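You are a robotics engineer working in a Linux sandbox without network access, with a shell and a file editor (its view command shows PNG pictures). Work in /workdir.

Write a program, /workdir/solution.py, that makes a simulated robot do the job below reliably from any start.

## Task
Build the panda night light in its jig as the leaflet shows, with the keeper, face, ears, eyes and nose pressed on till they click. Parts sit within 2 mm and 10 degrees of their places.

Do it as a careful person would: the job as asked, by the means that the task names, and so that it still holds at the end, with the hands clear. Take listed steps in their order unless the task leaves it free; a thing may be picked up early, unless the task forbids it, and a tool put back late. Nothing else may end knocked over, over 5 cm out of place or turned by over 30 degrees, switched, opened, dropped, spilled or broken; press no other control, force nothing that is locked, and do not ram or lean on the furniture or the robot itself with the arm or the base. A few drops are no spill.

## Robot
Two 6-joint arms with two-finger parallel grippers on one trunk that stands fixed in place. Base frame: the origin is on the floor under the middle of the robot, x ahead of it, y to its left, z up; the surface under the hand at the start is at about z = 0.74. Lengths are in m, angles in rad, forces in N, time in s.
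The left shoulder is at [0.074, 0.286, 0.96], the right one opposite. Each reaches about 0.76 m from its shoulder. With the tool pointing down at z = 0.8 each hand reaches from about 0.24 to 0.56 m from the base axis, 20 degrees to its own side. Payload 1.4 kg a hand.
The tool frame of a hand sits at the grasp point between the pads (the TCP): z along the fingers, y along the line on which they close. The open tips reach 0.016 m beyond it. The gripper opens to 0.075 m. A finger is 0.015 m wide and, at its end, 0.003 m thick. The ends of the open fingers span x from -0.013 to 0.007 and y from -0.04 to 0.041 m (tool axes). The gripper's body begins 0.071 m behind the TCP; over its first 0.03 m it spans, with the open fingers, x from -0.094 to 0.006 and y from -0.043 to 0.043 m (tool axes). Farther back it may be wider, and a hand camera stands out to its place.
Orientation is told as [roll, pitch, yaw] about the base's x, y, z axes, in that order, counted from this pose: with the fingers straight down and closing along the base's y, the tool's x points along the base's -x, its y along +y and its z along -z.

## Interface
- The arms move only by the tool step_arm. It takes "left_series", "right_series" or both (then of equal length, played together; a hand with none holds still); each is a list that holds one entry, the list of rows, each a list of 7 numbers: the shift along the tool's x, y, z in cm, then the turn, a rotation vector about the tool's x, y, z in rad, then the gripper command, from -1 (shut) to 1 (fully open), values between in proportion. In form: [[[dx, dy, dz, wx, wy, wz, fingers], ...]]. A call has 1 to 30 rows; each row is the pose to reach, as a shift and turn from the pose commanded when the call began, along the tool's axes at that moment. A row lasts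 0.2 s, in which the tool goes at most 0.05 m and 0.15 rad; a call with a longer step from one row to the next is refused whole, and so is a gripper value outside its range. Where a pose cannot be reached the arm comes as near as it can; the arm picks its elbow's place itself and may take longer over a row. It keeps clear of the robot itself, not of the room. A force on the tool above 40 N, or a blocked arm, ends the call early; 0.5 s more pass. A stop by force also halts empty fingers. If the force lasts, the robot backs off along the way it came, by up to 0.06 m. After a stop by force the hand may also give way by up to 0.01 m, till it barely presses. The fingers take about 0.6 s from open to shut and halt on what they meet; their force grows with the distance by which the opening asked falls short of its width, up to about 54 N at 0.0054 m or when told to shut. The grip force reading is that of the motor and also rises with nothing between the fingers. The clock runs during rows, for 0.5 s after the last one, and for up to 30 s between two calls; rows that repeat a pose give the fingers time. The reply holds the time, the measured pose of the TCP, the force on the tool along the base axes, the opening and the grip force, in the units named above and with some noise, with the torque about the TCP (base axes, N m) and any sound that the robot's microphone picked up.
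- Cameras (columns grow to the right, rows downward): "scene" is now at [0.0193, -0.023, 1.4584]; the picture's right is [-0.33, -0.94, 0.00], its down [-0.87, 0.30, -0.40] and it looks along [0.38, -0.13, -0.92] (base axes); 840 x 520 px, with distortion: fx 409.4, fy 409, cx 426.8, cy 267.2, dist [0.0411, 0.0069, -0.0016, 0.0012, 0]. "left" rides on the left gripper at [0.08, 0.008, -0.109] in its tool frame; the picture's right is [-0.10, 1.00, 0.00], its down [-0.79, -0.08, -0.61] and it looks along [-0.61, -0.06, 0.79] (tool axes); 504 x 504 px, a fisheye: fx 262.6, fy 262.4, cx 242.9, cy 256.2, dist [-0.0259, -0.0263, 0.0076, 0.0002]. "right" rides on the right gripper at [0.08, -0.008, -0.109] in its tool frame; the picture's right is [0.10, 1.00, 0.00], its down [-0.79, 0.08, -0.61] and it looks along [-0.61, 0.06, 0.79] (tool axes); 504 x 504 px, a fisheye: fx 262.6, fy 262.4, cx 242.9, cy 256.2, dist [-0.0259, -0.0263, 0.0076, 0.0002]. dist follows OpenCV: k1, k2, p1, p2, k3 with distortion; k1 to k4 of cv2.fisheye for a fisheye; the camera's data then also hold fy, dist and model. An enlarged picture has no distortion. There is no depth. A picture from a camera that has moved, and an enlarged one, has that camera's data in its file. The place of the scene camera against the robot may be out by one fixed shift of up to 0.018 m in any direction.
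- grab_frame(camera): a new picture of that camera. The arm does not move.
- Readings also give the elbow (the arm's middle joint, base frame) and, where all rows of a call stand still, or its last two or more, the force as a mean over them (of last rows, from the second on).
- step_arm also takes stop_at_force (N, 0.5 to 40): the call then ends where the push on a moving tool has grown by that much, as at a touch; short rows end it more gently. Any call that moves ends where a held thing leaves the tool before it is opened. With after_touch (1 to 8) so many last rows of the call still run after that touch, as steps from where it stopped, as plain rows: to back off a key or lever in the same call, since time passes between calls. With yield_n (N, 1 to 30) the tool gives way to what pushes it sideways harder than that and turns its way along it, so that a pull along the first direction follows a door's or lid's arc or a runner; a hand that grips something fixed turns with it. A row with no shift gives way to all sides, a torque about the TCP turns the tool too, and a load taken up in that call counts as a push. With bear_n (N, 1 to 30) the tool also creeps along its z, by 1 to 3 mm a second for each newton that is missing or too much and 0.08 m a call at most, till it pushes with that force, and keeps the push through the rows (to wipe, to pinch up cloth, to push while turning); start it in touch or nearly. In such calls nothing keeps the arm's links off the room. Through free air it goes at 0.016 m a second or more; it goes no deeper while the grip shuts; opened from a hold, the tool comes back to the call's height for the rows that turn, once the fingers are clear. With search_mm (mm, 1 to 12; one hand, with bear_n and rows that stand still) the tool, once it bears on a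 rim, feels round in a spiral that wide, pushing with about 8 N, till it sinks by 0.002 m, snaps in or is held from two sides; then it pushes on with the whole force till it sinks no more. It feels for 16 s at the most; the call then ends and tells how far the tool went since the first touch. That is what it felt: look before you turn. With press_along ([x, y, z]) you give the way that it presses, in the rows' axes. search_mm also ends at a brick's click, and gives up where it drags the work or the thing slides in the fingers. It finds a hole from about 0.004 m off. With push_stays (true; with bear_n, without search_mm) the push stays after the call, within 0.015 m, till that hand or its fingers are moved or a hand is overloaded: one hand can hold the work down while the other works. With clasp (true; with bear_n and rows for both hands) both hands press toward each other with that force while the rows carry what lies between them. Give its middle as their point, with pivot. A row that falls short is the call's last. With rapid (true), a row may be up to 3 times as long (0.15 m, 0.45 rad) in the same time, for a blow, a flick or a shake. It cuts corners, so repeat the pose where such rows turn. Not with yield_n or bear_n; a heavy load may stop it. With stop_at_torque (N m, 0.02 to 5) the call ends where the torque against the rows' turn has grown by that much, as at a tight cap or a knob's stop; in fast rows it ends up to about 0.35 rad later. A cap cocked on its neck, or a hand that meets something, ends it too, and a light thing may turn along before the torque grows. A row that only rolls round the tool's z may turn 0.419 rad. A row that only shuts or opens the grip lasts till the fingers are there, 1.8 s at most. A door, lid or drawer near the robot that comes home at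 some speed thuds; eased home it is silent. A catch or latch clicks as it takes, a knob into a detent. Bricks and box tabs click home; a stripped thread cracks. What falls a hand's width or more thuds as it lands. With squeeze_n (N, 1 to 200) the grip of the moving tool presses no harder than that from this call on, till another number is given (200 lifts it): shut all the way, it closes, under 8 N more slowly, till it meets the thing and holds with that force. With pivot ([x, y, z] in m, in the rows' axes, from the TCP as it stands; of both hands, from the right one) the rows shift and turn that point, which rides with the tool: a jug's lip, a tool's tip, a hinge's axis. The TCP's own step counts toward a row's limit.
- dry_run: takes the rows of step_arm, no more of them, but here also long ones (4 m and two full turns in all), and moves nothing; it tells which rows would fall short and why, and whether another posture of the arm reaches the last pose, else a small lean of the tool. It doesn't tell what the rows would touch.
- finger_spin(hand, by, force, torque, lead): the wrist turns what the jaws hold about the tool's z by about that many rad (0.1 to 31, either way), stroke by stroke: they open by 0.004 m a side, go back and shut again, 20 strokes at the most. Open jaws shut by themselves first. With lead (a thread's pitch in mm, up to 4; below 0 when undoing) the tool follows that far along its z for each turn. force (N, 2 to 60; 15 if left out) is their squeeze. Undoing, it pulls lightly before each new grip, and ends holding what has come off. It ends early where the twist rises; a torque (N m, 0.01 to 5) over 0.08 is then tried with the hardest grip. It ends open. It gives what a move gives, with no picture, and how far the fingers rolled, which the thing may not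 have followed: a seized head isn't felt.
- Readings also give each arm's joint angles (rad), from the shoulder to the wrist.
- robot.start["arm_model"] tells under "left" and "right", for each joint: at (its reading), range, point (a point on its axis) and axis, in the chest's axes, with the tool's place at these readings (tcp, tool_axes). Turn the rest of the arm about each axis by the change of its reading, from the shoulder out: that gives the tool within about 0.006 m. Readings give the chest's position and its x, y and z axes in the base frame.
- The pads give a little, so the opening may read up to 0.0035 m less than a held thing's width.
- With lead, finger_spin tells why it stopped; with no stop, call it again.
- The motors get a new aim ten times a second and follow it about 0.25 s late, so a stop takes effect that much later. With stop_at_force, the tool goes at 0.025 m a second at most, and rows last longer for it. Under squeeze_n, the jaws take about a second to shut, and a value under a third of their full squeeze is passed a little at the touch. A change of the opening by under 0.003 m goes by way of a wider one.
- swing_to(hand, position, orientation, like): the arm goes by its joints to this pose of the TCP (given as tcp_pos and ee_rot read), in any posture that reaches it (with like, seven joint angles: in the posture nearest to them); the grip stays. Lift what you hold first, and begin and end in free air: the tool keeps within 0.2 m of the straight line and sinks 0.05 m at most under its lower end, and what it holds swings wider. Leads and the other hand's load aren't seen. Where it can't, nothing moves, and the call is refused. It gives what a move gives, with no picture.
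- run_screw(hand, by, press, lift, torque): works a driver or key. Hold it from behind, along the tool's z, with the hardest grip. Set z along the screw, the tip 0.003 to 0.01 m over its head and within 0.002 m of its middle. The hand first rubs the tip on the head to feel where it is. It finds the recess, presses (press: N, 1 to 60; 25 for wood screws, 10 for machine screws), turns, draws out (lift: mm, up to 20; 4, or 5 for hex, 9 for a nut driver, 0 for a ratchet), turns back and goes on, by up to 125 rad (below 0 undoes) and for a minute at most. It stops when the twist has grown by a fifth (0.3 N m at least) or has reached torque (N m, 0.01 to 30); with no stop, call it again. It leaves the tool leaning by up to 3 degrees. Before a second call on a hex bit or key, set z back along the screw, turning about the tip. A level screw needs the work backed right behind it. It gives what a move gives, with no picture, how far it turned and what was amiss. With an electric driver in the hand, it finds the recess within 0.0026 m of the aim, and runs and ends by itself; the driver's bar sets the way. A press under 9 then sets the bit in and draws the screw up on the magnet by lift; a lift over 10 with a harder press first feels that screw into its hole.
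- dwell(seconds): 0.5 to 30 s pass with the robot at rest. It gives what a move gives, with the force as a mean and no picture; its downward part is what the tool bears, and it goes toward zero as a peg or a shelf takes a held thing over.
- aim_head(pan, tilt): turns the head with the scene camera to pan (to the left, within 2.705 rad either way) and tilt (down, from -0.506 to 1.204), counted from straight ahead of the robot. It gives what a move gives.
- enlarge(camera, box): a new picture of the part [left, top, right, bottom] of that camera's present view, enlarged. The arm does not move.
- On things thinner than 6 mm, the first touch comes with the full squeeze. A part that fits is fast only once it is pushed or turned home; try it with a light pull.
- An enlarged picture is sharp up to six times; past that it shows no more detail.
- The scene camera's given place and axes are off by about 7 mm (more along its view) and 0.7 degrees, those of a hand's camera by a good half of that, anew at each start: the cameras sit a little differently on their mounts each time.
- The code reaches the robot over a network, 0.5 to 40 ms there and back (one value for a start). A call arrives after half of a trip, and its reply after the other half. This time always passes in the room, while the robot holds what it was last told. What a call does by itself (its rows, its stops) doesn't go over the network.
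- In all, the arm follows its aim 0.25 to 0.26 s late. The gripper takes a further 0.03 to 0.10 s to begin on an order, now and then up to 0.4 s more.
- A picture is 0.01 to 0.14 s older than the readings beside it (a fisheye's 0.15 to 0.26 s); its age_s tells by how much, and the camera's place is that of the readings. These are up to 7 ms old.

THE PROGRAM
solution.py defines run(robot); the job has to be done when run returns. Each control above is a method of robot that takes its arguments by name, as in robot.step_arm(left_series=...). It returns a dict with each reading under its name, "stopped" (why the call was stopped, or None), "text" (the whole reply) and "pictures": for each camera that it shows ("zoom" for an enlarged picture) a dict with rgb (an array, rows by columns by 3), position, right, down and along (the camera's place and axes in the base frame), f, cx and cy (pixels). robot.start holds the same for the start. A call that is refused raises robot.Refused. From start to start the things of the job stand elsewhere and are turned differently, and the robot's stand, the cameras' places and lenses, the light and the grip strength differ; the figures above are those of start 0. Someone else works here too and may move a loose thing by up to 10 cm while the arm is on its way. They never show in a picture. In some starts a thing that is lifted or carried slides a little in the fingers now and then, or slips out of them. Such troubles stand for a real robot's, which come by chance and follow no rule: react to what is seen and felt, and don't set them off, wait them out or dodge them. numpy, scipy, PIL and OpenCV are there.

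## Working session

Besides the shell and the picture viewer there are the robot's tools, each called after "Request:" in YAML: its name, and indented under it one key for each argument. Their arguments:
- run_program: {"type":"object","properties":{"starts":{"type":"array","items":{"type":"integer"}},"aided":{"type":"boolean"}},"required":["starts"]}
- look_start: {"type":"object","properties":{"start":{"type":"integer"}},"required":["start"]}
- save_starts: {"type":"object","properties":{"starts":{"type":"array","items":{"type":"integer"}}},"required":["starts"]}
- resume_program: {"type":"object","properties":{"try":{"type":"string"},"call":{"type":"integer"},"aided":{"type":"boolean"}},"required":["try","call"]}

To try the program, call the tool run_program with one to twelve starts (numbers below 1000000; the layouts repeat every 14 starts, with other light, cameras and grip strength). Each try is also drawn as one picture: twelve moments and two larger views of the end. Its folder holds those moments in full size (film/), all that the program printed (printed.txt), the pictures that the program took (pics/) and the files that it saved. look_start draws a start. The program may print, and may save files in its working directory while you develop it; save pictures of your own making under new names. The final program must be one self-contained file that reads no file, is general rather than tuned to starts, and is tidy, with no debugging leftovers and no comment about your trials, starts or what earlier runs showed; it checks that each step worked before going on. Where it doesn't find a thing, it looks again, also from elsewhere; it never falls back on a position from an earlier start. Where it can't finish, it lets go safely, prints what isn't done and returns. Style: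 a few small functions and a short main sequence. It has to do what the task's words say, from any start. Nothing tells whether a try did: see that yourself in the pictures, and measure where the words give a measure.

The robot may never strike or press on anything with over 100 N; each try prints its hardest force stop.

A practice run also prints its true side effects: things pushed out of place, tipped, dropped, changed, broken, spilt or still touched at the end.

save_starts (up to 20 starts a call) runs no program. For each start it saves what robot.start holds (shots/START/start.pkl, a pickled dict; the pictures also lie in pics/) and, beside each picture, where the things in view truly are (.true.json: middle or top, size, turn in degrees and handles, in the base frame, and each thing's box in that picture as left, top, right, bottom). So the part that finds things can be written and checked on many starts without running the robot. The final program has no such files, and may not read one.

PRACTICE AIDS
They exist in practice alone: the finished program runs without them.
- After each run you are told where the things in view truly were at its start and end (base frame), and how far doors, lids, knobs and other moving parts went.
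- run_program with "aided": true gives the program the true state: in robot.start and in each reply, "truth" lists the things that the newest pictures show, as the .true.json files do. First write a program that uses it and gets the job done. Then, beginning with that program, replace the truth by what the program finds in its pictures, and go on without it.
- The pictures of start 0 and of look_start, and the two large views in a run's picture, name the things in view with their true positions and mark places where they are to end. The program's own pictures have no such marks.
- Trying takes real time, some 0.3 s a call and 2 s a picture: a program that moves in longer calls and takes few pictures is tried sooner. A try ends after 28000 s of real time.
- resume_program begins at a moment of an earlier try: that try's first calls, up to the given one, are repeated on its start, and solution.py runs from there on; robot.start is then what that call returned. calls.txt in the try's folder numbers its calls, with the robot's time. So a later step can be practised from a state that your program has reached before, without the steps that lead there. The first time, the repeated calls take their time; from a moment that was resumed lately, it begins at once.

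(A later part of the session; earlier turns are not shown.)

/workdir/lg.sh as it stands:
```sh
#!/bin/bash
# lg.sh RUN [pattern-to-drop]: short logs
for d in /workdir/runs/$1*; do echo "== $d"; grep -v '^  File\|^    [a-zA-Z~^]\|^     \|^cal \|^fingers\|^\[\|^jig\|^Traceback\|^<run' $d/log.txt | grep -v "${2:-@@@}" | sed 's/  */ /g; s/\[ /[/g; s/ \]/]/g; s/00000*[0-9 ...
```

Request:
run_program:
  starts: [5,8,9,6]
  aided: true

```text
start 5: the program ran to its end; ended at 1183 s after 443 calls; force stops 0; side effects: panda ear is still touched; picture: runs/025_start5/film.png
truly, at the start (base frame, m): green circuit board middle [0.365, 0.075, 0.766], turned -90.0 degrees; flat mains blade middle [0.445, 0.041, 0.766], turned -90.0 degrees; orange pin keeper middle [0.287, 0.139, 0.746], turned 95.0 degrees; white panda face middle [0.451, -0.164, 0.76], turned -105.0 degrees; black panda ear middle [0.273, -0.201, 0.748], turned 39.0 degrees; black panda ear middle [0.391, 0.139, 0.761], turned -179.0 degrees; panda eye middle [0.372, 0.023, 0.759], turned 180.0 degrees; panda eye middle [0.32, -0.204, 0.759], turned 38.0 degrees; pink panda nose middle [0.308, -0.248, 0.759], turned -148.0 degrees; night light back shell middle [0.441, -0.055, 0.783], turned -90.0 degrees; night light work board middle [0.4, -0.055, 0.759], turned -90.0 degrees; round white bulb middle [0.357, 0.245, 0.791], turned -90.0 degrees; pink outlet face middle [0.39, -0.365, 0.758], turned -90.0 degrees; pink outlet face middle [0.327, -0.43, 0.758], turned -90.0 degrees; black shade ring middle [0.36, 0.345, 0.758], turned -90.0 degrees; enamel lamp shade middle [0.475, 0.265, 0.763], turned -90.0 degrees
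truly, at the end (base frame, m): green circuit board middle [0.448, -0.089, 0.805], turned 93.0 degrees; orange pin keeper middle [0.443, -0.089, 0.794], turned -85.0 degrees; white panda face middle [0.448, -0.089, 0.806], turned -85.0 degrees; black panda ear middle [0.339, -0.025, 0.76], turned -56.0 degrees; black panda ear middle [0.468, -0.021, 0.802], turned 4.0 degrees; panda eye middle [0.371, 0.023, 0.759], turned 180.0 degrees; panda eye middle [0.32, -0.204, 0.759], turned 38.0 degrees; pink panda nose middle [0.308, -0.248, 0.759], turned -148.0 degrees; night light back shell middle [0.448, -0.088, 0.792], turned -87.0 degrees; night light work board middle [0.4, -0.055, 0.759], turned -90.0 degrees; night light leaflet middle [0.684, -0.032, 0.873], turned -91.0 degrees; round white bulb middle [0.357, 0.245, 0.791], turned -90.0 degrees; enamel lamp shade middle [0.475, 0.265, 0.763], turned -90.0 degrees; pink outlet face middle [0.327, -0.43, 0.758], turned -90.0 degrees; pink outlet face middle [0.39, -0.43, 0.758], turned -90.0 degrees; pink outlet face middle [0.39, -0.365, 0.758], turned -90.0 degrees
^
  File "solution.py", line 878, in plan_drop
    return ends[cheapest(costs, f"lay the {kind.name} down")]
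                ~~~~~~~~^^^^^^^^^^^^^^^^^^^^^^^^^^^^^^^^^^^^
  File "solution.py", line 830, in cheapest
    raise Trouble("no way to " + what)
<run_path>.Trouble: no way to lay the ear down

start 8: the program ran to its end; ended at 569 s after 195 calls; force stops 0; side effects: none; picture: runs/025_start8/film.png
truly, at the start (base frame, m): green circuit board middle [0.315, 0.075, 0.766], turned -90.0 degrees; flat mains blade middle [0.395, 0.079, 0.766], turned -90.0 degrees; flat mains blade middle [0.395, 0.041, 0.766], turned -90.0 degrees; orange pin keeper middle [0.471, 0.157, 0.746], turned 12.0 degrees; white panda face middle [0.292, -0.022, 0.76], turned -143.0 degrees; black panda ear middle [0.239, -0.272, 0.748], turned -32.0 degrees; black panda ear middle [0.417, -0.174, 0.761], turned -66.0 degrees; panda eye middle [0.368, -0.237, 0.759], turned -60.0 degrees; panda eye middle [0.463, -0.06, 0.747], turned -104.0 degrees; pink panda nose middle [0.416, 0.139, 0.759], turned -49.0 degrees; black shade ring middle [0.31, 0.345, 0.758], turned -90.0 degrees; night light back shell middle [0.391, -0.055, 0.783], turned -90.0 degrees; shaded lamp work board middle [0.375, 0.46, 0.757], turned -90.0 degrees; night light work board middle [0.35, -0.055, 0.759], turned -90.0 degrees; lamp plinth middle [0.425, 0.46, 0.769], turned -90.0 degrees; round white bulb middle [0.307, 0.245, 0.791], turned -90.0 degrees
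truly, at the end (base frame, m): green circuit board middle [0.315, 0.075, 0.766], turned -90.0 degrees; flat mains blade middle [0.384, -0.048, 0.77], turned -90.0 degrees; flat mains blade middle [0.384, -0.061, 0.77], turned -90.0 degrees; orange pin keeper middle [0.462, 0.162, 0.746], turned 13.0 degrees; white panda face middle [0.292, -0.022, 0.76], turned -143.0 degrees; black panda ear middle [0.239, -0.272, 0.748], turned -32.0 degrees; black panda ear middle [0.417, -0.174, 0.761], turned -66.0 degrees; panda eye middle [0.368, -0.237, 0.759], turned -60.0 degrees; panda eye middle [0.463, -0.06, 0.747], turned -104.0 degrees; pink panda nose middle [0.416, 0.139, 0.759], turned -49.0 degrees; enamel lamp shade middle [0.425, 0.265, 0.763], turned -90.0 degrees; round white bulb middle [0.307, 0.245, 0.791], turned -90.0 degrees; night light back shell middle [0.39, -0.055, 0.783], turned -90.0 degrees; black shade ring middle [0.31, 0.345, 0.758], turned -90.0 degrees; night light leaflet middle [0.636, -0.031, 0.873], turned -88.0 degrees; night light work board middle [0.35, -0.055, 0.759], turned -90.0 degrees
e):
       ~~~~~~~~~~~~^^^^^^^^^^^^
  File "solution.py", line 1292, in perform
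    self.pick(kind, move)
    ~~~~~~~~~^^^^^^^^^^^^
  File "solution.py", line 1163, in pick
    raise Trouble(f"the fingers do not get round the {kind.name}")
<run_path>.Trouble: the fingers do not get round the keeper

start 9: the program ran to its end; ended at 984 s after 342 calls; force stops 0; side effects: none; picture: runs/025_start9/film.png
truly, at the start (base frame, m): green circuit board middle [0.265, 0.125, 0.766], turned -90.0 degrees; flat mains blade middle [0.345, 0.129, 0.766], turned -90.0 degrees; flat mains blade middle [0.345, 0.091, 0.766], turned -90.0 degrees; orange pin keeper middle [0.391, 0.036, 0.758], turned 3.0 degrees; white panda face middle [0.214, -0.183, 0.76], turned 84.0 degrees; black panda ear middle [0.412, -0.088, 0.748], turned 127.0 degrees; black panda ear middle [0.338, -0.181, 0.761], turned -32.0 degrees; panda eye middle [0.364, -0.086, 0.759], turned 115.0 degrees; panda eye middle [0.205, 0.107, 0.759], turned 77.0 degrees; pink panda nose middle [0.282, -0.034, 0.759], turned 72.0 degrees; night light back shell middle [0.341, -0.005, 0.783], turned -90.0 degrees; night light work board middle [0.3, -0.005, 0.759], turned -90.0 degrees; round white bulb middle [0.257, 0.295, 0.791], turned -90.0 degrees; pink outlet face middle [0.29, -0.315, 0.758], turned -90.0 degrees; enamel lamp shade middle [0.375, 0.315, 0.763], turned -90.0 degrees; brass contact strip middle [0.35, -0.35, 0.761], turned -90.0 degrees
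truly, at the end (base frame, m): green circuit board middle [0.335, -0.004, 0.793], turned -89.0 degrees; orange pin keeper middle [0.335, -0.004, 0.781], turned -89.0 degrees; white panda face middle [0.219, -0.187, 0.76], turned 84.0 degrees; black panda ear middle [0.412, -0.088, 0.748], turned 127.0 degrees; black panda ear middle [0.338, -0.181, 0.761], turned -32.0 degrees; panda eye middle [0.364, -0.086, 0.759], turned 115.0 degrees; panda eye middle [0.205, 0.107, 0.759], turned 77.0 degrees; pink panda nose middle [0.282, -0.034, 0.759], turned 72.0 degrees; pink outlet face middle [0.29, -0.315, 0.758], turned -90.0 degrees; pink outlet face middle [0.227, -0.38, 0.758], turned -90.0 degrees; night light work board middle [0.3, -0.005, 0.759], turned -90.0 degrees; pink outlet face middle [0.29, -0.38, 0.758], turned -90.0 degrees; brass contact strip middle [0.35, -0.35, 0.761], turned -90.0 degrees; night light back shell middle [0.34, -0.004, 0.783], turned -89.0 degrees; brass contact strip middle [0.39, -0.35, 0.761], turned -90.0 degrees; upper block shell middle [0.243, -0.555, 0.759], turned -90.0 degrees
ove):
       ~~~~~~~~~~~~^^^^^^^^^^^^
  File "solution.py", line 1292, in perform
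    self.pick(kind, move)
    ~~~~~~~~~^^^^^^^^^^^^
  File "solution.py", line 1163, in pick
    raise Trouble(f"the fingers do not get round the {kind.name}")
<run_path>.Trouble: the fingers do not get round the face

start 6: the program ran to its end; ended at 728 s after 256 calls; force stops 0; side effects: panda back tipped; panda back on the floor; panda pin on the floor; panda pin on the floor; panda keeper on the floor; panda back was pushed out of place; picture: runs/025_start6/film.png
truly, at the start (base frame, m): green circuit board middle [0.365, 0.125, 0.766], turned -90.0 degrees; flat mains blade middle [0.445, 0.129, 0.766], turned -90.0 degrees; flat mains blade middle [0.445, 0.091, 0.766], turned -90.0 degrees; orange pin keeper middle [0.513, 0.041, 0.746], turned -99.0 degrees; white panda face middle [0.5, -0.157, 0.759], turned -108.0 degrees; black panda ear middle [0.353, -0.008, 0.761], turned 174.0 degrees; black panda ear middle [0.323, -0.274, 0.748], turned 97.0 degrees; panda eye middle [0.308, 0.063, 0.759], turned -157.0 degrees; panda eye middle [0.52, -0.078, 0.747], turned -24.0 degrees; pink panda nose middle [0.28, -0.166, 0.747], turned -61.0 degrees; black shade ring middle [0.36, 0.395, 0.758], turned -90.0 degrees; round white bulb middle [0.357, 0.295, 0.791], turned -90.0 degrees; pink outlet face middle [0.39, -0.315, 0.758], turned -90.0 degrees; pink outlet face middle [0.327, -0.38, 0.758], turned -90.0 degrees; pink outlet face middle [0.39, -0.38, 0.758], turned -90.0 degrees; shaded lamp work board middle [0.425, 0.51, 0.757], turned -90.0 degrees
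truly, at the end (base frame, m): green circuit board middle [0.357, 0.064, 0.758], turned 120.0 degrees; flat mains blade middle [0.287, 0.263, 0.022], turned 48.0 degrees; flat mains blade middle [0.295, 0.272, 0.022], turned 48.0 degrees; orange pin keeper middle [0.29, 0.268, 0.012], turned 49.0 degrees; white panda face middle [0.501, -0.157, 0.759], turned -108.0 degrees; black panda ear middle [0.353, -0.008, 0.761], turned 174.0 degrees; black panda ear middle [0.323, -0.274, 0.748], turned 97.0 degrees; panda eye middle [0.308, 0.063, 0.759], turned -157.0 degrees; panda eye middle [0.52, -0.078, 0.747], turned -24.0 degrees; pink panda nose middle [0.28, -0.166, 0.747], turned -61.0 degrees; night light work board middle [0.4, -0.005, 0.759], turned -90.0 degrees; round white bulb middle [0.357, 0.295, 0.791], turned -90.0 degrees; enamel lamp shade middle [0.475, 0.315, 0.763], turned -90.0 degrees; pink outlet face middle [0.327, -0.38, 0.758], turned -90.0 degrees; pink outlet face middle [0.39, -0.38, 0.758], turned -90.0 degrees; night light leaflet middle [0.687, -0.005, 0.873], turned -89.0 degrees
  ~~~~~~~~~~^^^^^^^^^^^^
  File "solution.py", line 1207, in sight
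    seat = self.seat_in(view, kind, move.end, [(kind.shape, part)])
  File "solution.py", line 1194, in seat_in
    raise Trouble("the jig is not to be seen from the hand")
<run_path>.Trouble: the jig is not to be seen from the hand
```

```bash
cd /workdir; ./lg.sh 025 '^seen\|^  held\|^  gap\|^  sight\|^inspect'
```

```text
== /workdir/runs/025_start5
PLAN blade 4.1 left seat lean [15.04 15.] grip [0.04 0. 18.86] 0.0058 endtilt 0 t 98.8
 pick 0.94 [-1.08 1.78 0.09 0.31 0.2 -0.76] 0.0108
 PECK 0 depth -1.6 -2.7 shift [0. 0. 0.]
 press 8 z 801.9 [1.5, -0.9, 11.5]
 PECK 1 depth 5.1 17.3 shift [-2.2 0.75 1.66]
 sits 0.92 [-0.62 0.42 0.21 0.76 0.07 -0.46]
DONE blade 0 166.4
PLAN blade 4.1 left seat lean [15.01 15.] grip [0.04 -0. 18.86] 0.0058 endtilt 0 t 181.8
 pick 0.87 [-1.54 1.12 -0.03 0.69 0.04 -0.15] 0.0127
 PECK 0 depth -0.2 0.2 shift [0. 0. 0.]
 PECK 1 depth 1.0 1.1 shift [-2.35 0.69 1.2]
 press 8 z 801.7 [-0.7, 1.4, 10.6]
 PECK 2 depth 6.0 19.5 shift [-2.8 1.15 1.15]
 sits 0.83 [-0.06 -0.16 1.59 0.9 -0.29 0.27]
DONE blade 0 255.4
PLAN keeper 41.6 left drag lean [0.26 0.26] grip [-0.01 0.03 27.9] 0 endtilt 0 t 271.5
 pick 0.79 [-7. 5.81 0.06 -0.3 0.79 -0.54] 0
 dragged [-1.95 -4.18 -2.32 3.47 -2.17 -0.01] [-9. -15.59 0.] [-1.2, 4.5, 12.5]
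PLAN keeper 13.2 right mat lean [6.68 30.] grip [-9.11 -0. 15.95] 0.0258 endtilt 30 t 334.8
 pick 0.17 [-1.4 6.26 0.04 -0.7 -0.79 3.16] 0.0418
TROUBLE the keeper is not where it was
PLAN keeper 15.1 left mat lean [7.62 7.5] grip [-4.77 -0. 18.85] 0.0258 endtilt 0 t 328.8
 pick 0.9 [-1.4 -0.66 -0.29 0.75 -0.76 0.57] 0.0308
PLAN keeper 3.5 right seat lean [7.44 7.5] grip [1.23 -0. 18.85] 0.017 endtilt 0 t 408.8
 pick 0.82 [-1.34 2.41 0.28 -0.05 0.49 1.17] 0.024
 text 517.0 heard: snap
 press 10 z 802.2 [-1.0, -3.2, 9.5]
 PECK 0 depth -0.5 8.2 shift [0. 0. 0.]
 sits 0.83 [-0.19 -0.75 1.58 -0.52 0.66 -0.97]
DONE keeper 1 522.0
PLAN circuit board 1.0 right seat lean [8.06 7.5] grip [-4.77 0. 18.83] 0.0131 endtilt 0 t 528.8
 pick 0.66 [0.46 -1.53 0.82 -1.24 -1.56 -0.39] 0.0181
 press 8 z 812.8 [1.2, 1.4, 10.6]
 PECK 0 depth 6.0 6.1 shift [0. 0. 0.]
 text 597.1 heard: pop
 sits 0.76 [0.21 -0.47 0.28 6.59 -0.74 -1.08]
DONE circuit board 0 598.9
PLAN face 2.0 right seat lean [0.3 0.26] grip [-1. 0. 20.6] 0.06 endtilt 0 t 614.7
 pick 0.96 [1.11 -1.95 0.52 -0.32 -0.45 -0.14] 0.067
 text 659.1 heard: snap
 press 10 z 814.7 [-3.0, -2.6, 12.0]
 PECK 0 depth 1.9 3.4 shift [0. 0. 0.]
 sits 0.88 [0.37 1.04 3.89 -0.84 -2.45 -0.65]
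DONE face 1 664.1
PLAN ear 4.1 left seat lean [24.48 30.] grip [-3.17 -0. 18.77] 0.022 endtilt 0 t 546.9
 pick 0.43 [-0.99 -5.43 0.47 0.17 0.07 0.45] 0.038
 press 10 z 809.7 [1.9, 0.1, 11.6]
 press 14 z 803.9 [2.1, 0.1, 16.7]
 press 18 z 800.4 [-1.8, 1.6, 20.3]
 press 22 z 798.2 [0.1, 1.7, 23.2]
 press 25 z 789.1 [2.6, 2.0, 25.4]
 PECK 0 depth 2.7 20.6 shift [0. 0. 0.]
 press 10 z 803.2 [-3.0, 1.8, 10.6]
 press 14 z 795.0 [0.9, -0.2, 14.6]
 press 18 z 792.8 [3.5, -0.3, 20.9]
 press 22 z 790.0 [3.3, -0.9, 24.4]
 press 25 z 788.5 [0.3, -0.3, 27.4]
 PECK 1 depth 4.9 15.3 shift [2.27 -15.58 -3.]
 press 10 z 796.5 [0.2, 0.8, 10.7]
 press 14 z 794.4 [-3.2, 2.2, 16.2]
 press 18 z 792.6 [2.4, -0.8, 20.5]
 press 22 z 790.2 [0.1, -0.2, 24.4]
 press 25 z 788.2 [-1.1, 1.2, 27.2]
 PECK 2 depth 6.3 16.1 shift [1.29 -9.58 -3.]
 press 10 z 796.5 [1.2, -0.6, 10.6]
 press 14 z 794.3 [-2.6, 2.8, 16.2]
 press 18 z 792.6 [2.4, -0.3, 19.7]
 press 22 z 790.4 [-1.3, 0.4, 24.0]
 press 25 z 789.1 [4.2, -1.5, 27.6]
 PECK 3 depth 7.5 15.5 shift [3.88 -5.9 -3.]
 press 10 z 797.1 [6.6, -1.2, 10.3]
 press 14 z 794.4 [5.3, -1.3, 17.2]
 press 18 z 793.0 [-0.4, -0.8, 20.9]
 press 22 z 790.2 [4.2, -1.6, 24.9]
 press 25 z 789.0 [4.0, -1.1, 27.7]
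 PECK 4 depth 3.8 17.6 shift [5.77 -3.46 -3.]
 press 10 z 796.9 [6.4, -2.2, 10.5]
 press 14 z 794.4 [-2.7, 0.9, 16.0]
 press 18 z 792.8 [-1.6, 0.8, 20.3]
 press 22 z 790.1 [3.7, -0.4, 25.3]
 press 25 z 788.8 [1.8, -0.6, 26.8]
 PECK 5 depth 8.0 17.7 shift [6.15 -2.93 -3.]
 press 10 z 796.8 [-3.5, 1.6, 9.2]
 press 14 z 794.4 [-1.7, 1.0, 16.7]
 press 18 z 792.6 [-2.6, 1.1, 19.9]
 press 22 z 789.9 [0.6, -0.6, 24.3]
 press 25 z 788.7 [5.0, -2.3, 27.6]
 PECK 6 depth 4.9 17.2 shift [7.58 -2.67 -3.]
 press 10 z 796.6 [-4.4, 0.8, 10.2]
 press 14 z 794.5 [-1.0, 1.7, 16.9]
 press 18 z 793.0 [0.9, -0.8, 19.9]
 press 22 z 790.2 [0.7, -0.1, 24.5]
 press 25 z 789.3 [0.8, 0.0, 26.2]
 PECK 7 depth 5.2 17.5 shift [5.52 -2.33 -3.]
 press 10 z 796.5 [2.0, 0.2, 9.4]
 press 14 z 794.3 [4.3, -0.5, 16.3]
 press 18 z 792.8 [0.4, 0.0, 20.3]
 press 22 z 789.8 [2.2, -1.1, 23.6]
 press 25 z 788.8 [1.5, -1.4, 26.9]
 PECK 8 depth 5.8 17.1 shift [7.67 -3.04 -3.]
 press 10 z 796.7 [2.7, -1.8, 10.4]
 press 14 z 794.2 [-1.5, -0.4, 15.5]
 press 18 z 792.8 [-1.4, 0.3, 21.0]
 press 22 z 790.1 [2.0, -0.2, 24.8]
 press 25 z 788.6 [3.6, -0.8, 26.9]
 PECK 9 depth 4.4 17.4 shift [5.7 -1.82 -3.]
 press 10 z 796.7 [3.5, -0.8, 11.5]
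 press 14 z 794.4 [0.7, 0.0, 15.5]
 press 18 z 792.5 [2.6, -0.2, 20.4]
 press 22 z 790.8 [-1.6, 0.0, 24.7]
 press 25 z 788.9 [3.8, -1.3, 28.2]
 PECK 10 depth 6.1 17.0 shift [4.67 -2.08 -3.]
 press 10 z 796.5 [5.2, -0.6, 11.1]
 press 14 z 794.0 [-1.6, 1.2, 15.5]
 press 18 z 792.7 [2.4, -0.1, 21.5]
 press 22 z 789.9 [3.1, -1.2, 23.6]
 press 25 z 788.7 [3.3, 0.0, 27.1]
 PECK 11 depth 6.9 17.5 shift [4.93 -1.92 -3.]
 press 10 z 796.1 [2.9, -1.1, 10.7]
 press 14 z 793.8 [-3.9, 1.3, 17.2]
 press 18 z 792.5 [2.2, -0.8, 20.6]
 press 22 z 789.7 [-1.7, -0.6, 24.3]
 press 25 z 788.4 [-0.6, -0.2, 26.9]
 PECK 12 depth 9.0 16.1 shift [4.57 -2.54 -3.]
 press 10 z 796.2 [3.6, -1.4, 11.2]
 press 14 z 793.8 [3.4, -0.3, 16.5]
 press 18 z 791.7 [4.4, -1.5, 20.6]
 press 22 z 789.4 [3.6, -1.4, 24.3]
 press 25 z 787.4 [-1.4, 0.4, 27.5]
 PECK 13 depth 5.8 15.9 shift [4.94 -3.18 -3.]
 press 10 z 796.5 [4.7, -0.7, 10.6]
 press 14 z 793.6 [-2.8, 1.6, 15.7]
 press 18 z 791.4 [3.5, -1.1, 21.1]
 press 22 z 789.6 [3.5, -1.0, 24.7]
 press 25 z 788.3 [2.1, 0.3, 26.5]
 PECK 14 depth 2.3 15.9 shift [4.24 -2.25 -3.]
 press 10 z 796.3 [-4.7, 2.0, 8.5]
 press 14 z 793.8 [0.0, -0.7, 16.9]
 press 18 z 792.1 [2.5, -0.9, 20.2]
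 press 22 z 789.6 [4.7, -1.2, 25.1]
 press 25 z 788.4 [-0.2, 0.3, 27.3]
 PECK 15 depth 5.2 16.0 shift [3.54 -2.02 -3.]
TROUBLE the ear does not go in
PLAN ear 1.8 left seat lean [7.42 7.5] grip [1.43 0. 17.31] 0.022 endtilt 0 t 1086.6
 pick 0.34 [-4.26 5.86 -0.02 -0.03 0.15 -0.69] 0.028
 press 10 z 798.1 [-3.7, 2.0, 9.3]
 press 14 z 795.8 [3.6, -1.8, 18.7]
 press 18 z 794.5 [-2.2, 2.8, 20.9]
 press 22 z 791.9 [2.0, -1.5, 24.5]
 press 25 z 787.7 [-1.2, 1.1, 25.7]
 PECK 0 depth 5.9 19.7 shift [0. 0. 0.]
 press 10 z 797.5 [2.4, -0.7, 11.9]
 press 14 z 795.8 [5.0, -1.7, 17.4]
 press 18 z 794.4 [-0.1, 0.6, 21.8]
 press 22 z 791.8 [-1.9, 0.9, 24.6]
 press 25 z 790.6 [2.9, -0.9, 27.4]
 PECK 1 depth 9.5 16.7 shift [3.4 -0.98 -2.72]
 press 10 z 797.6 [-0.6, -0.2, 10.9]
 press 14 z 795.7 [2.3, -0.6, 17.2]
 press 18 z 793.3 [1.3, -2.1, 20.4]
 press 22 z 791.9 [2.9, -1.1, 26.3]
 press 25 z 788.7 [1.1, 0.3, 26.9]
 PECK 2 depth 9.4 17.0 shift [4.62 -1.02 -2.74]
TROUBLE the jig is not to be seen from the hand

During handling of the above exception, another exception occurred:

== /workdir/runs/025_start6
PLAN blade 2.0 left seat lean [7.47 7.5] grip [2.52 -0. 18.97] 0.01 endtilt 0 t 96.0
 pick 0.78 [-0.42 0.96 -0.27 0.63 0.54 -1.74] 0.026
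 PECK 0 depth 4.0 4.4 shift [0. 0. 0.]
 PECK 1 depth -3.7 -3.9 shift [-0.57 -1.81 -2.31]
 PECK 2 depth 4.2 4.4 shift [0.25 -1.21 1.1]
 PECK 3 depth -3.4 -3.5 shift [-0.07 -2.34 -2.31]
 PECK 4 depth 0.3 0.4 shift [0.95 -1.72 0.66]
 PECK 5 depth 0.2 0.3 shift [0.28 -1.35 0.58]
 PECK 6 depth 3.5 5.0 shift [-0.45 -1. 0.66]
 PECK 7 depth 5.0 5.6 shift [-0.67 -1.72 -2.37]
 PECK 8 depth -2.8 -2.8 shift [-0.99 -2.56 -2.38]
 press 8 z 798.1 [1.9, -1.4, 12.8]
 PECK 9 depth 6.9 18.5 shift [0.39 -2.43 0.7]
 sits 0.87 [-0.42 -0.46 -0.11 -1.53 0.56 0.4]
DONE blade 0 239.9
PLAN blade 2.2 left seat lean [7.51 7.5] grip [2.52 0. 18.97] 0.01 endtilt 0 t 256.1
 pick 0.81 [-0.36 0.99 -0.08 0.9 0.81 -1.33] 0.026
 PECK 0 depth -0.8 -0.9 shift [0. 0. 0.]
 press 8 z 798.1 [2.7, -1.7, 13.1]
 PECK 1 depth 6.4 18.3 shift [0.68 -1.43 0.93]
 sits 0.92 [-0.49 -0.68 0.25 -2.82 0.11 0.55]
DONE blade 0 321.9
PLAN keeper 25.7 left mat lean [21.03 7.5] grip [-3.85 0. 9.73] 0.0258 endtilt 105 t 339.2
 pick 0.56 [0.02 0.43 -0.59 -0.08 2.46 -0.05] 0.0308
PLAN keeper 7.1 left seat lean [7.37 7.5] grip [-0.23 -0. 18.85] 0.0258 endtilt 0 t 412.3
 pick 0.97 [-2.47 -3.37 -0.25 0.76 -0.71 -0.01] 0.0293
 text 461.6 heard: snap
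 press 10 z 797.2 [3.6, -2.9, 14.9]
 PECK 0 depth 6.8 7.9 shift [0. 0. 0.]
 sits 0.38 [2.36 1.38 2.48 -1.2 4.75 -0.67]
DONE keeper 1 466.6
PLAN circuit board 0.8 left seat lean [7.45 7.5] grip [-4.77 0. 18.83] 0.0131 endtilt 0 t 499.2
 pick 0.0 [-1.59 -9.58 -0.14 0.24 -0.15 -0.61] 0.0201
TROUBLE the circuit board is not where it was
PLAN circuit board 0.8 left seat lean [7.38 7.5] grip [-4.77 0. 18.83] 0.0131 endtilt 0 t 553.6
 pick 0.0 [1.44 9.8 0.02 -0.52 0.14 -1.53] 0.0201
TROUBLE the circuit board is not where it was
PLAN circuit board 0.9 left seat lean [6.32 15.] grip [3.52 0. 18.68] 0.0131 endtilt 0 t 600.4
 text 619.0 heard: thud
 pick 0.52 [-2.08 -1.98 -0.15 1.73 1.83 0.04] 0.0251
 press 8 z 799.4 [0.5, -1.7, 7.4]
 PECK 0 depth 4.4 13.6 shift [0. 0. 0.]
 press 8 z 797.8 [0.2, -0.3, 8.1]
 PECK 1 depth 5.6 12.7 shift [1.74 -4.48 -2.16]
 press 8 z 797.4 [0.3, -1.7, 9.6]
 PECK 2 depth 4.8 13.2 shift [2.1 -5.39 -2.15]
 press 8 z 797.4 [0.9, -0.9, 8.2]
 PECK 3 depth 4.8 13.1 shift [2.07 -5.73 -2.16]
TROUBLE the jig is not to be seen from the hand
== /workdir/runs/025_start8
PLAN blade 2.2 left seat lean [7.52 7.5] grip [-0.48 0. 18.97] 0.0058 endtilt 0 t 97.2
 pick 0.88 [-0.35 -0.49 0.31 0.81 0.09 -0.58] 0.0127
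 PECK 0 depth -1.1 -1.8 shift [0. 0. 0.]
 PECK 1 depth 4.1 4.4 shift [-2.67 1.17 1.55]
 PECK 2 depth -3.3 -4.2 shift [-1.71 1.29 -2.39]
 press 8 z 792.7 [-0.6, -0.2, 10.9]
 PECK 3 depth 5.5 17.5 shift [-2.7 0.28 1.23]
 sits 0.87 [-0.12 0.4 -0.29 1.24 -0.57 0.59]
DONE blade 0 178.8
PLAN blade 2.2 right seat lean [0.26 0.26] grip [-4. 0. 19.] 0.01 endtilt 0 t 208.4
 pick 0.84 [0.39 1.25 0.49 -0.92 0.22 -0.4] 0.026
 text 236.5 stopped in row 5 (right hand): the held thing left the tool; the commanded pose is now the measured one
TROUBLE the right arm met something
PLAN blade 2.5 right seat lean [7.49 7.5] grip [-0.48 0. 18.97] 0.0058 endtilt 0 t 247.0
 pick 0.83 [-1.95 2.76 0.47 -0.23 0.18 -1.5] 0.0127
 PECK 0 depth 1.7 0.1 shift [0. 0. 0.]
 press 8 z 788.9 [0.3, 1.6, 12.7]
 PECK 1 depth 14.1 17.4 shift [1.57 -0.57 -0.68]
 sits 0.86 [-0.44 -0.51 -0.03 -0.95 -0.53 -0.19]
DONE blade 0 321.8
PLAN keeper 11.4 left seat lean [0.31 0.26] grip [-4. -0. 18.9] 0.0258 endtilt 0 t 336.3
 pick 0.77 [-3.67 5.39 -0.09 -0.48 0.54 -0.76] 0.0308
TROUBLE the fingers do not get round the keeper
PLAN keeper 15.8 left mat lean [7.88 7.5] grip [-4.77 -0. 18.85] 0.0258 endtilt 0 t 411.9
 pick 0.79 [-4.06 4.23 0.23 -0.22 -0.21 -0.45] 0.0308
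TROUBLE the fingers do not get round the keeper
PLAN keeper 18.9 left seat lean [0.46 0.26] grip [-4. 0. 18.9] 0.0258 endtilt 0 t 499.9
 pick 0.77 [-4.13 5.55 -0.12 -0.88 0.49 -0.82] 0.0308
TROUBLE the fingers do not get round the keeper
== /workdir/runs/025_start9
PLAN blade 1.4 left seat lean [0.26 0.26] grip [-1. 0. 19.] 0.01 endtilt 0 t 93.9
 pick 0.81 [0.95 1.63 0.03 0.89 0.98 -1.63] 0.026
 press 8 z 793.4 [0.3, 0.6, 12.2]
 PECK 0 depth 12.4 18.3 shift [0. 0. 0.]
 sits 0.9 [0.03 -0.4 -0.03 -2.76 0.6 0.02]
DONE blade 0 146.0
PLAN blade 1.4 left seat lean [0.26 0.26] grip [-1. 0. 19.] 0.01 endtilt 0 t 161.4
 pick 0.83 [1.08 1.18 0.04 1.23 0.73 -1.8] 0.026
 PECK 0 depth 0.5 0.0 shift [0. 0. 0.]
 press 8 z 793.2 [1.9, -1.9, 12.6]
 PECK 1 depth 7.6 17.7 shift [0.42 1.6 -0.39]
 sits 0.92 [-0.57 0.03 -0.43 -2.3 0.97 -0.21]
DONE blade 0 219.6
PLAN keeper 2.8 left seat lean [7.13 7.5] grip [1.23 -0. 18.85] 0.017 endtilt 0 t 235.7
 pick 0.67 [-1.7 -1.07 -0.18 -1.12 -0.07 -1.76] 0.024
 press 10 z 801.9 [2.1, -4.1, 15.0]
 press 14 z 801.4 [0.6, -1.4, 17.3]
 press 18 z 801.1 [1.3, -0.8, 20.8]
 text 290.0 heard: snap
 press 22 z 791.3 [-0.6, 3.4, 21.4]
 PECK 0 depth 1.6 11.8 shift [0. 0. 0.]
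 sits 0.83 [0.02 0.39 1.82 -1.62 1.35 0.18]
DONE keeper 1 294.9
PLAN circuit board 0.6 left seat lean [0.61 0.26] grip [-4. -0. 18.88] 0.0131 endtilt 0 t 309.8
 pick 0.68 [0.05 -0.41 0.3 0.43 -0.5 0.19] 0.0201
 press 8 z 806.9 [-0.9, 1.5, 10.4]
 PECK 0 depth 5.0 4.7 shift [0. 0. 0.]
 sits 0.69 [-0.46 0.53 1.83 0.98 1.57 1.54]
DONE circuit board 0 366.6
PLAN face 19.4 right drag lean [0.26 0.26] grip [0.03 -0.02 32.05] 0 endtilt 0 t 85.4
 pick 0.54 [-2.26 2.44 -0.93 1.77 -0.87 0.49] 0
 dragged [3.21 -6.85 -2.91 6.85 3.98 0.71] [16. -27.71 0.] [-2.1, 4.7, 15.9]
 text 422.2 right hand out of reach, approached as far as the arm can: row 17 (row 17: the arm would meet the robot's body; short by 0.002 m and 0.087
TROUBLE swing_to was refused: it found no way there; nothing moved
 text 428.2 right hand out of reach, approached as far as the arm can: row 4 (row 4: joint 4 at its end (1 is at the shoulder); short by 0.011 m and 0
PLAN face 20.0 right drag lean [0.26 0.26] grip [0.03 -0.03 32.08] 0 endtilt 0 t 437.4
 text 443.7 right hand out of reach, approached as far as the arm can: row 7 (row 7: the arm would meet the robot's body; short by 0.003 m and 0.07 ra
 pick 0.96 [0.48 2.31 -0.58 0.56 0.3 -0.06] 0
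 dragged [2.72 -5.27 -0.83 7.17 4.61 0.54] [16. -27.71 0.] [-4.3, 4.2, 16.0]
PLAN face 20.4 right drag lean [0.26 0.26] grip [0.03 -0.03 32.08] 0 endtilt 0 t 499.3
 text 505.9 right hand out of reach, approached as far as the arm can: row 8 (row 8: the arm would meet the robot's body; short by 0.003 m and 0.052 r
 pick 0.95 [0.52 1.61 -0.36 0.51 0.32 -0.18] 0
 dragged [2.5 -5.46 -0.64 6.97 4.47 0.21] [16. -27.71 0.] [-3.7, 4.9, 15.8]
PLAN face 20.1 right drag lean [0.26 0.26] grip [0.03 -0.04 32.08] 0 endtilt 0 t 560.8
 text 566.7 right hand out of reach, approached as far as the arm can: row 7 (row 7: the arm would meet the robot's body; short by 0.003 m and 0.052 r
 pick 0.95 [0.79 1.32 -0.53 0.53 0.35 -0.22] 0
 dragged [1.05 -4.7 -0.47 7.89 4.55 0.14] [16. -27.71 0.] [-3.8, 4.6, 15.4]
PLAN face 20.4 right drag lean [0.26 0.26] grip [0.03 -0.04 32.09] 0 endtilt 0 t 623.1
 text 630.7 right hand out of reach, approached as far as the arm can: row 10 (row 10: the arm would meet the robot's body; short by 0.003 m and 0.052
 pick 0.95 [0.01 2.12 -0.72 0.52 0.36 -0.04] 0
 dragged [2.12 -5.6 -0.48 7.37 4.85 0.31] [16. -27.71 0.] [-4.9, 3.4, 15.9]
PLAN face 18.6 right drag lean [0.26 0.26] grip [0.03 -0.04 32.09] 0 endtilt 0 t 688.4
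 pick 0.96 [-0.07 1.6 -0.69 0.44 0.34 -0.12] 0
 dragged [-2.59 -8.51 -0.73 4.85 7.43 -1.] [16. -27.71 0.] [-1.8, 5.3, 15.1]
PLAN face 28.6 right drag lean [0.26 0.26] grip [0.02 -0.04 32.08] 0 endtilt 0 t 756.9
 text 763.3 right hand out of reach, approached as far as the arm can: row 7 (row 7: the arm would meet the robot's body; short by 0.005 m and 0.087 r
 pick 0.96 [0.68 1.47 -0.67 0.27 0.14 -0.16] 0
 dragged [1.53 -3.05 -0.9 2.4 5. 0.62] [15.59 -9. 0.] [-5.3, -2.1, 22.9]
PLAN face 19.3 left mat lean [37.37 37.5] grip [5.41 0. 19.44] 0.06 endtilt 0 t 395.7
 pick 0.94 [-5.01 -0.92 3.74 -0.13 0.41 0.08] 0.065
TROUBLE the fingers do not get round the face
PLAN face 27.4 right drag lean [0.26 0.26] grip [0.02 -0.04 32.08] 0 endtilt 0 t 878.4
 text 884.5 right hand out of reach, approached as far as the arm can: row 7 (row 7: the arm would meet the robot's body; short by 0.005 m and 0.087 r
 pick 0.96 [1.56 1.64 -0.33 0.45 0.24 -0.33] 0
 dragged [1.73 -1.59 -1.1 2.99 5.06 0.95] [15.59 -9. 0.] [-4.1, -3.1, 26.8]
PLAN face 22.1 left mat lean [29.83 30.] grip [4.8 -0. 19.85] 0.06 endtilt 0 t 871.1
 pick 0.85 [-5.18 -1.57 3.33 -0.42 0.46 -0.32] 0.0635
TROUBLE the fingers do not get round the face
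```

```bash
cd /workdir
grep -h '^inspect\|^PLAN keeper' runs/025_start8/log.txt | cut -c1-70 | tail -7;  grep -h '^inspect' runs/025_start5/log.txt | cut -c1-80 | tail -9; ls runs/025_start5/*.jpg | sed 's/.*\/v//;s/.jpg//' | sed -n '14,44p' | tr '\n' ' '
```

```text
inspect left blade [0.59] [10.42 95.81 -1.15] tilt 0
inspect left keeper [0.82] [ 89.63 209.   -32.89] tilt 0
PLAN keeper 11.4 left seat lean [0.31 0.26] grip [-4.  -0.  18.9] 0.02
inspect left keeper [0.84] [101.79 210.44 -33.4 ] tilt 0
PLAN keeper 15.8 left mat lean [7.88 7.5 ] grip [-4.77 -0.   18.85] 0.
inspect left keeper [0.73] [ 90.72 212.29 -32.99] tilt 0
PLAN keeper 18.9 left seat lean [0.46 0.26] grip [-4.   0.  18.9] 0.02
inspect left keeper [0.57] [-139.4   190.53  -33.09] tilt 0
inspect left keeper [0.47] [-142.97  194.82  -14.86] tilt 116
inspect right keeper [0.49] [-138.72  182.91  -23.68] tilt 64
inspect right keeper [0.86] [-149.64  194.52  -31.84] tilt 0
inspect left keeper [0.8] [-97.45  30.14 -19.6 ] tilt 0
inspect left circuit board [0.9] [-71.42 130.12 -12.98] tilt 1
inspect right face [1.03] [  17.19 -107.84  -21.73] tilt 0
inspect right ear [0.56 0.4 ] [-161.19 -147.48  -23.28] tilt 54
inspect left ear [0.73 0.41] [-39.37 188.08 -18.36] tilt 0
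014_sight 015_sits 016_inspect 017_pick 018_inspect 019_inspect 020_pick 021_inspect 022_pick 023_inspect 024_pick 025_sight 026_sits 027_inspect 028_pick 029_sight 030_sight 031_sits 032_inspect 033_pick 034_sight 035_sits 036_inspect 037_pick 038_sight 039_sight 040_sight 041_sight 042_sight 043_sight 044_sight 
```

```bash
cd /workdir; ls; wc -l src/*.py
```

```text
build.sh
dev.py
dv.py
e1.py
e2.py
e3.py
e4.py
ed.py
exp.py
kin.py
lg.sh
m.png
mont.py
old
pfit.py
pics
plot.py
runs
shell_par.pkl
shots
solution.py
src
src_bak3
start0
t10.py
t11.py
t12.py
t13.py
t14.py
t2.py
t5.py
t6.py
t7.py
t8.py
t9.py
tab.py
tail.py
vis.py
   84 src/a_geo.py
  171 src/b_shape.py
  162 src/c_view.py
  215 src/d_arm.py
  164 src/e_bench.py
  158 src/f_plan.py
  369 src/g_job.py
    9 src/x_data.py
   15 src/x_exp.py
   10 src/x_run.py
    4 src/y_main.py
   21 src/z_dev.py
 1382 total
```

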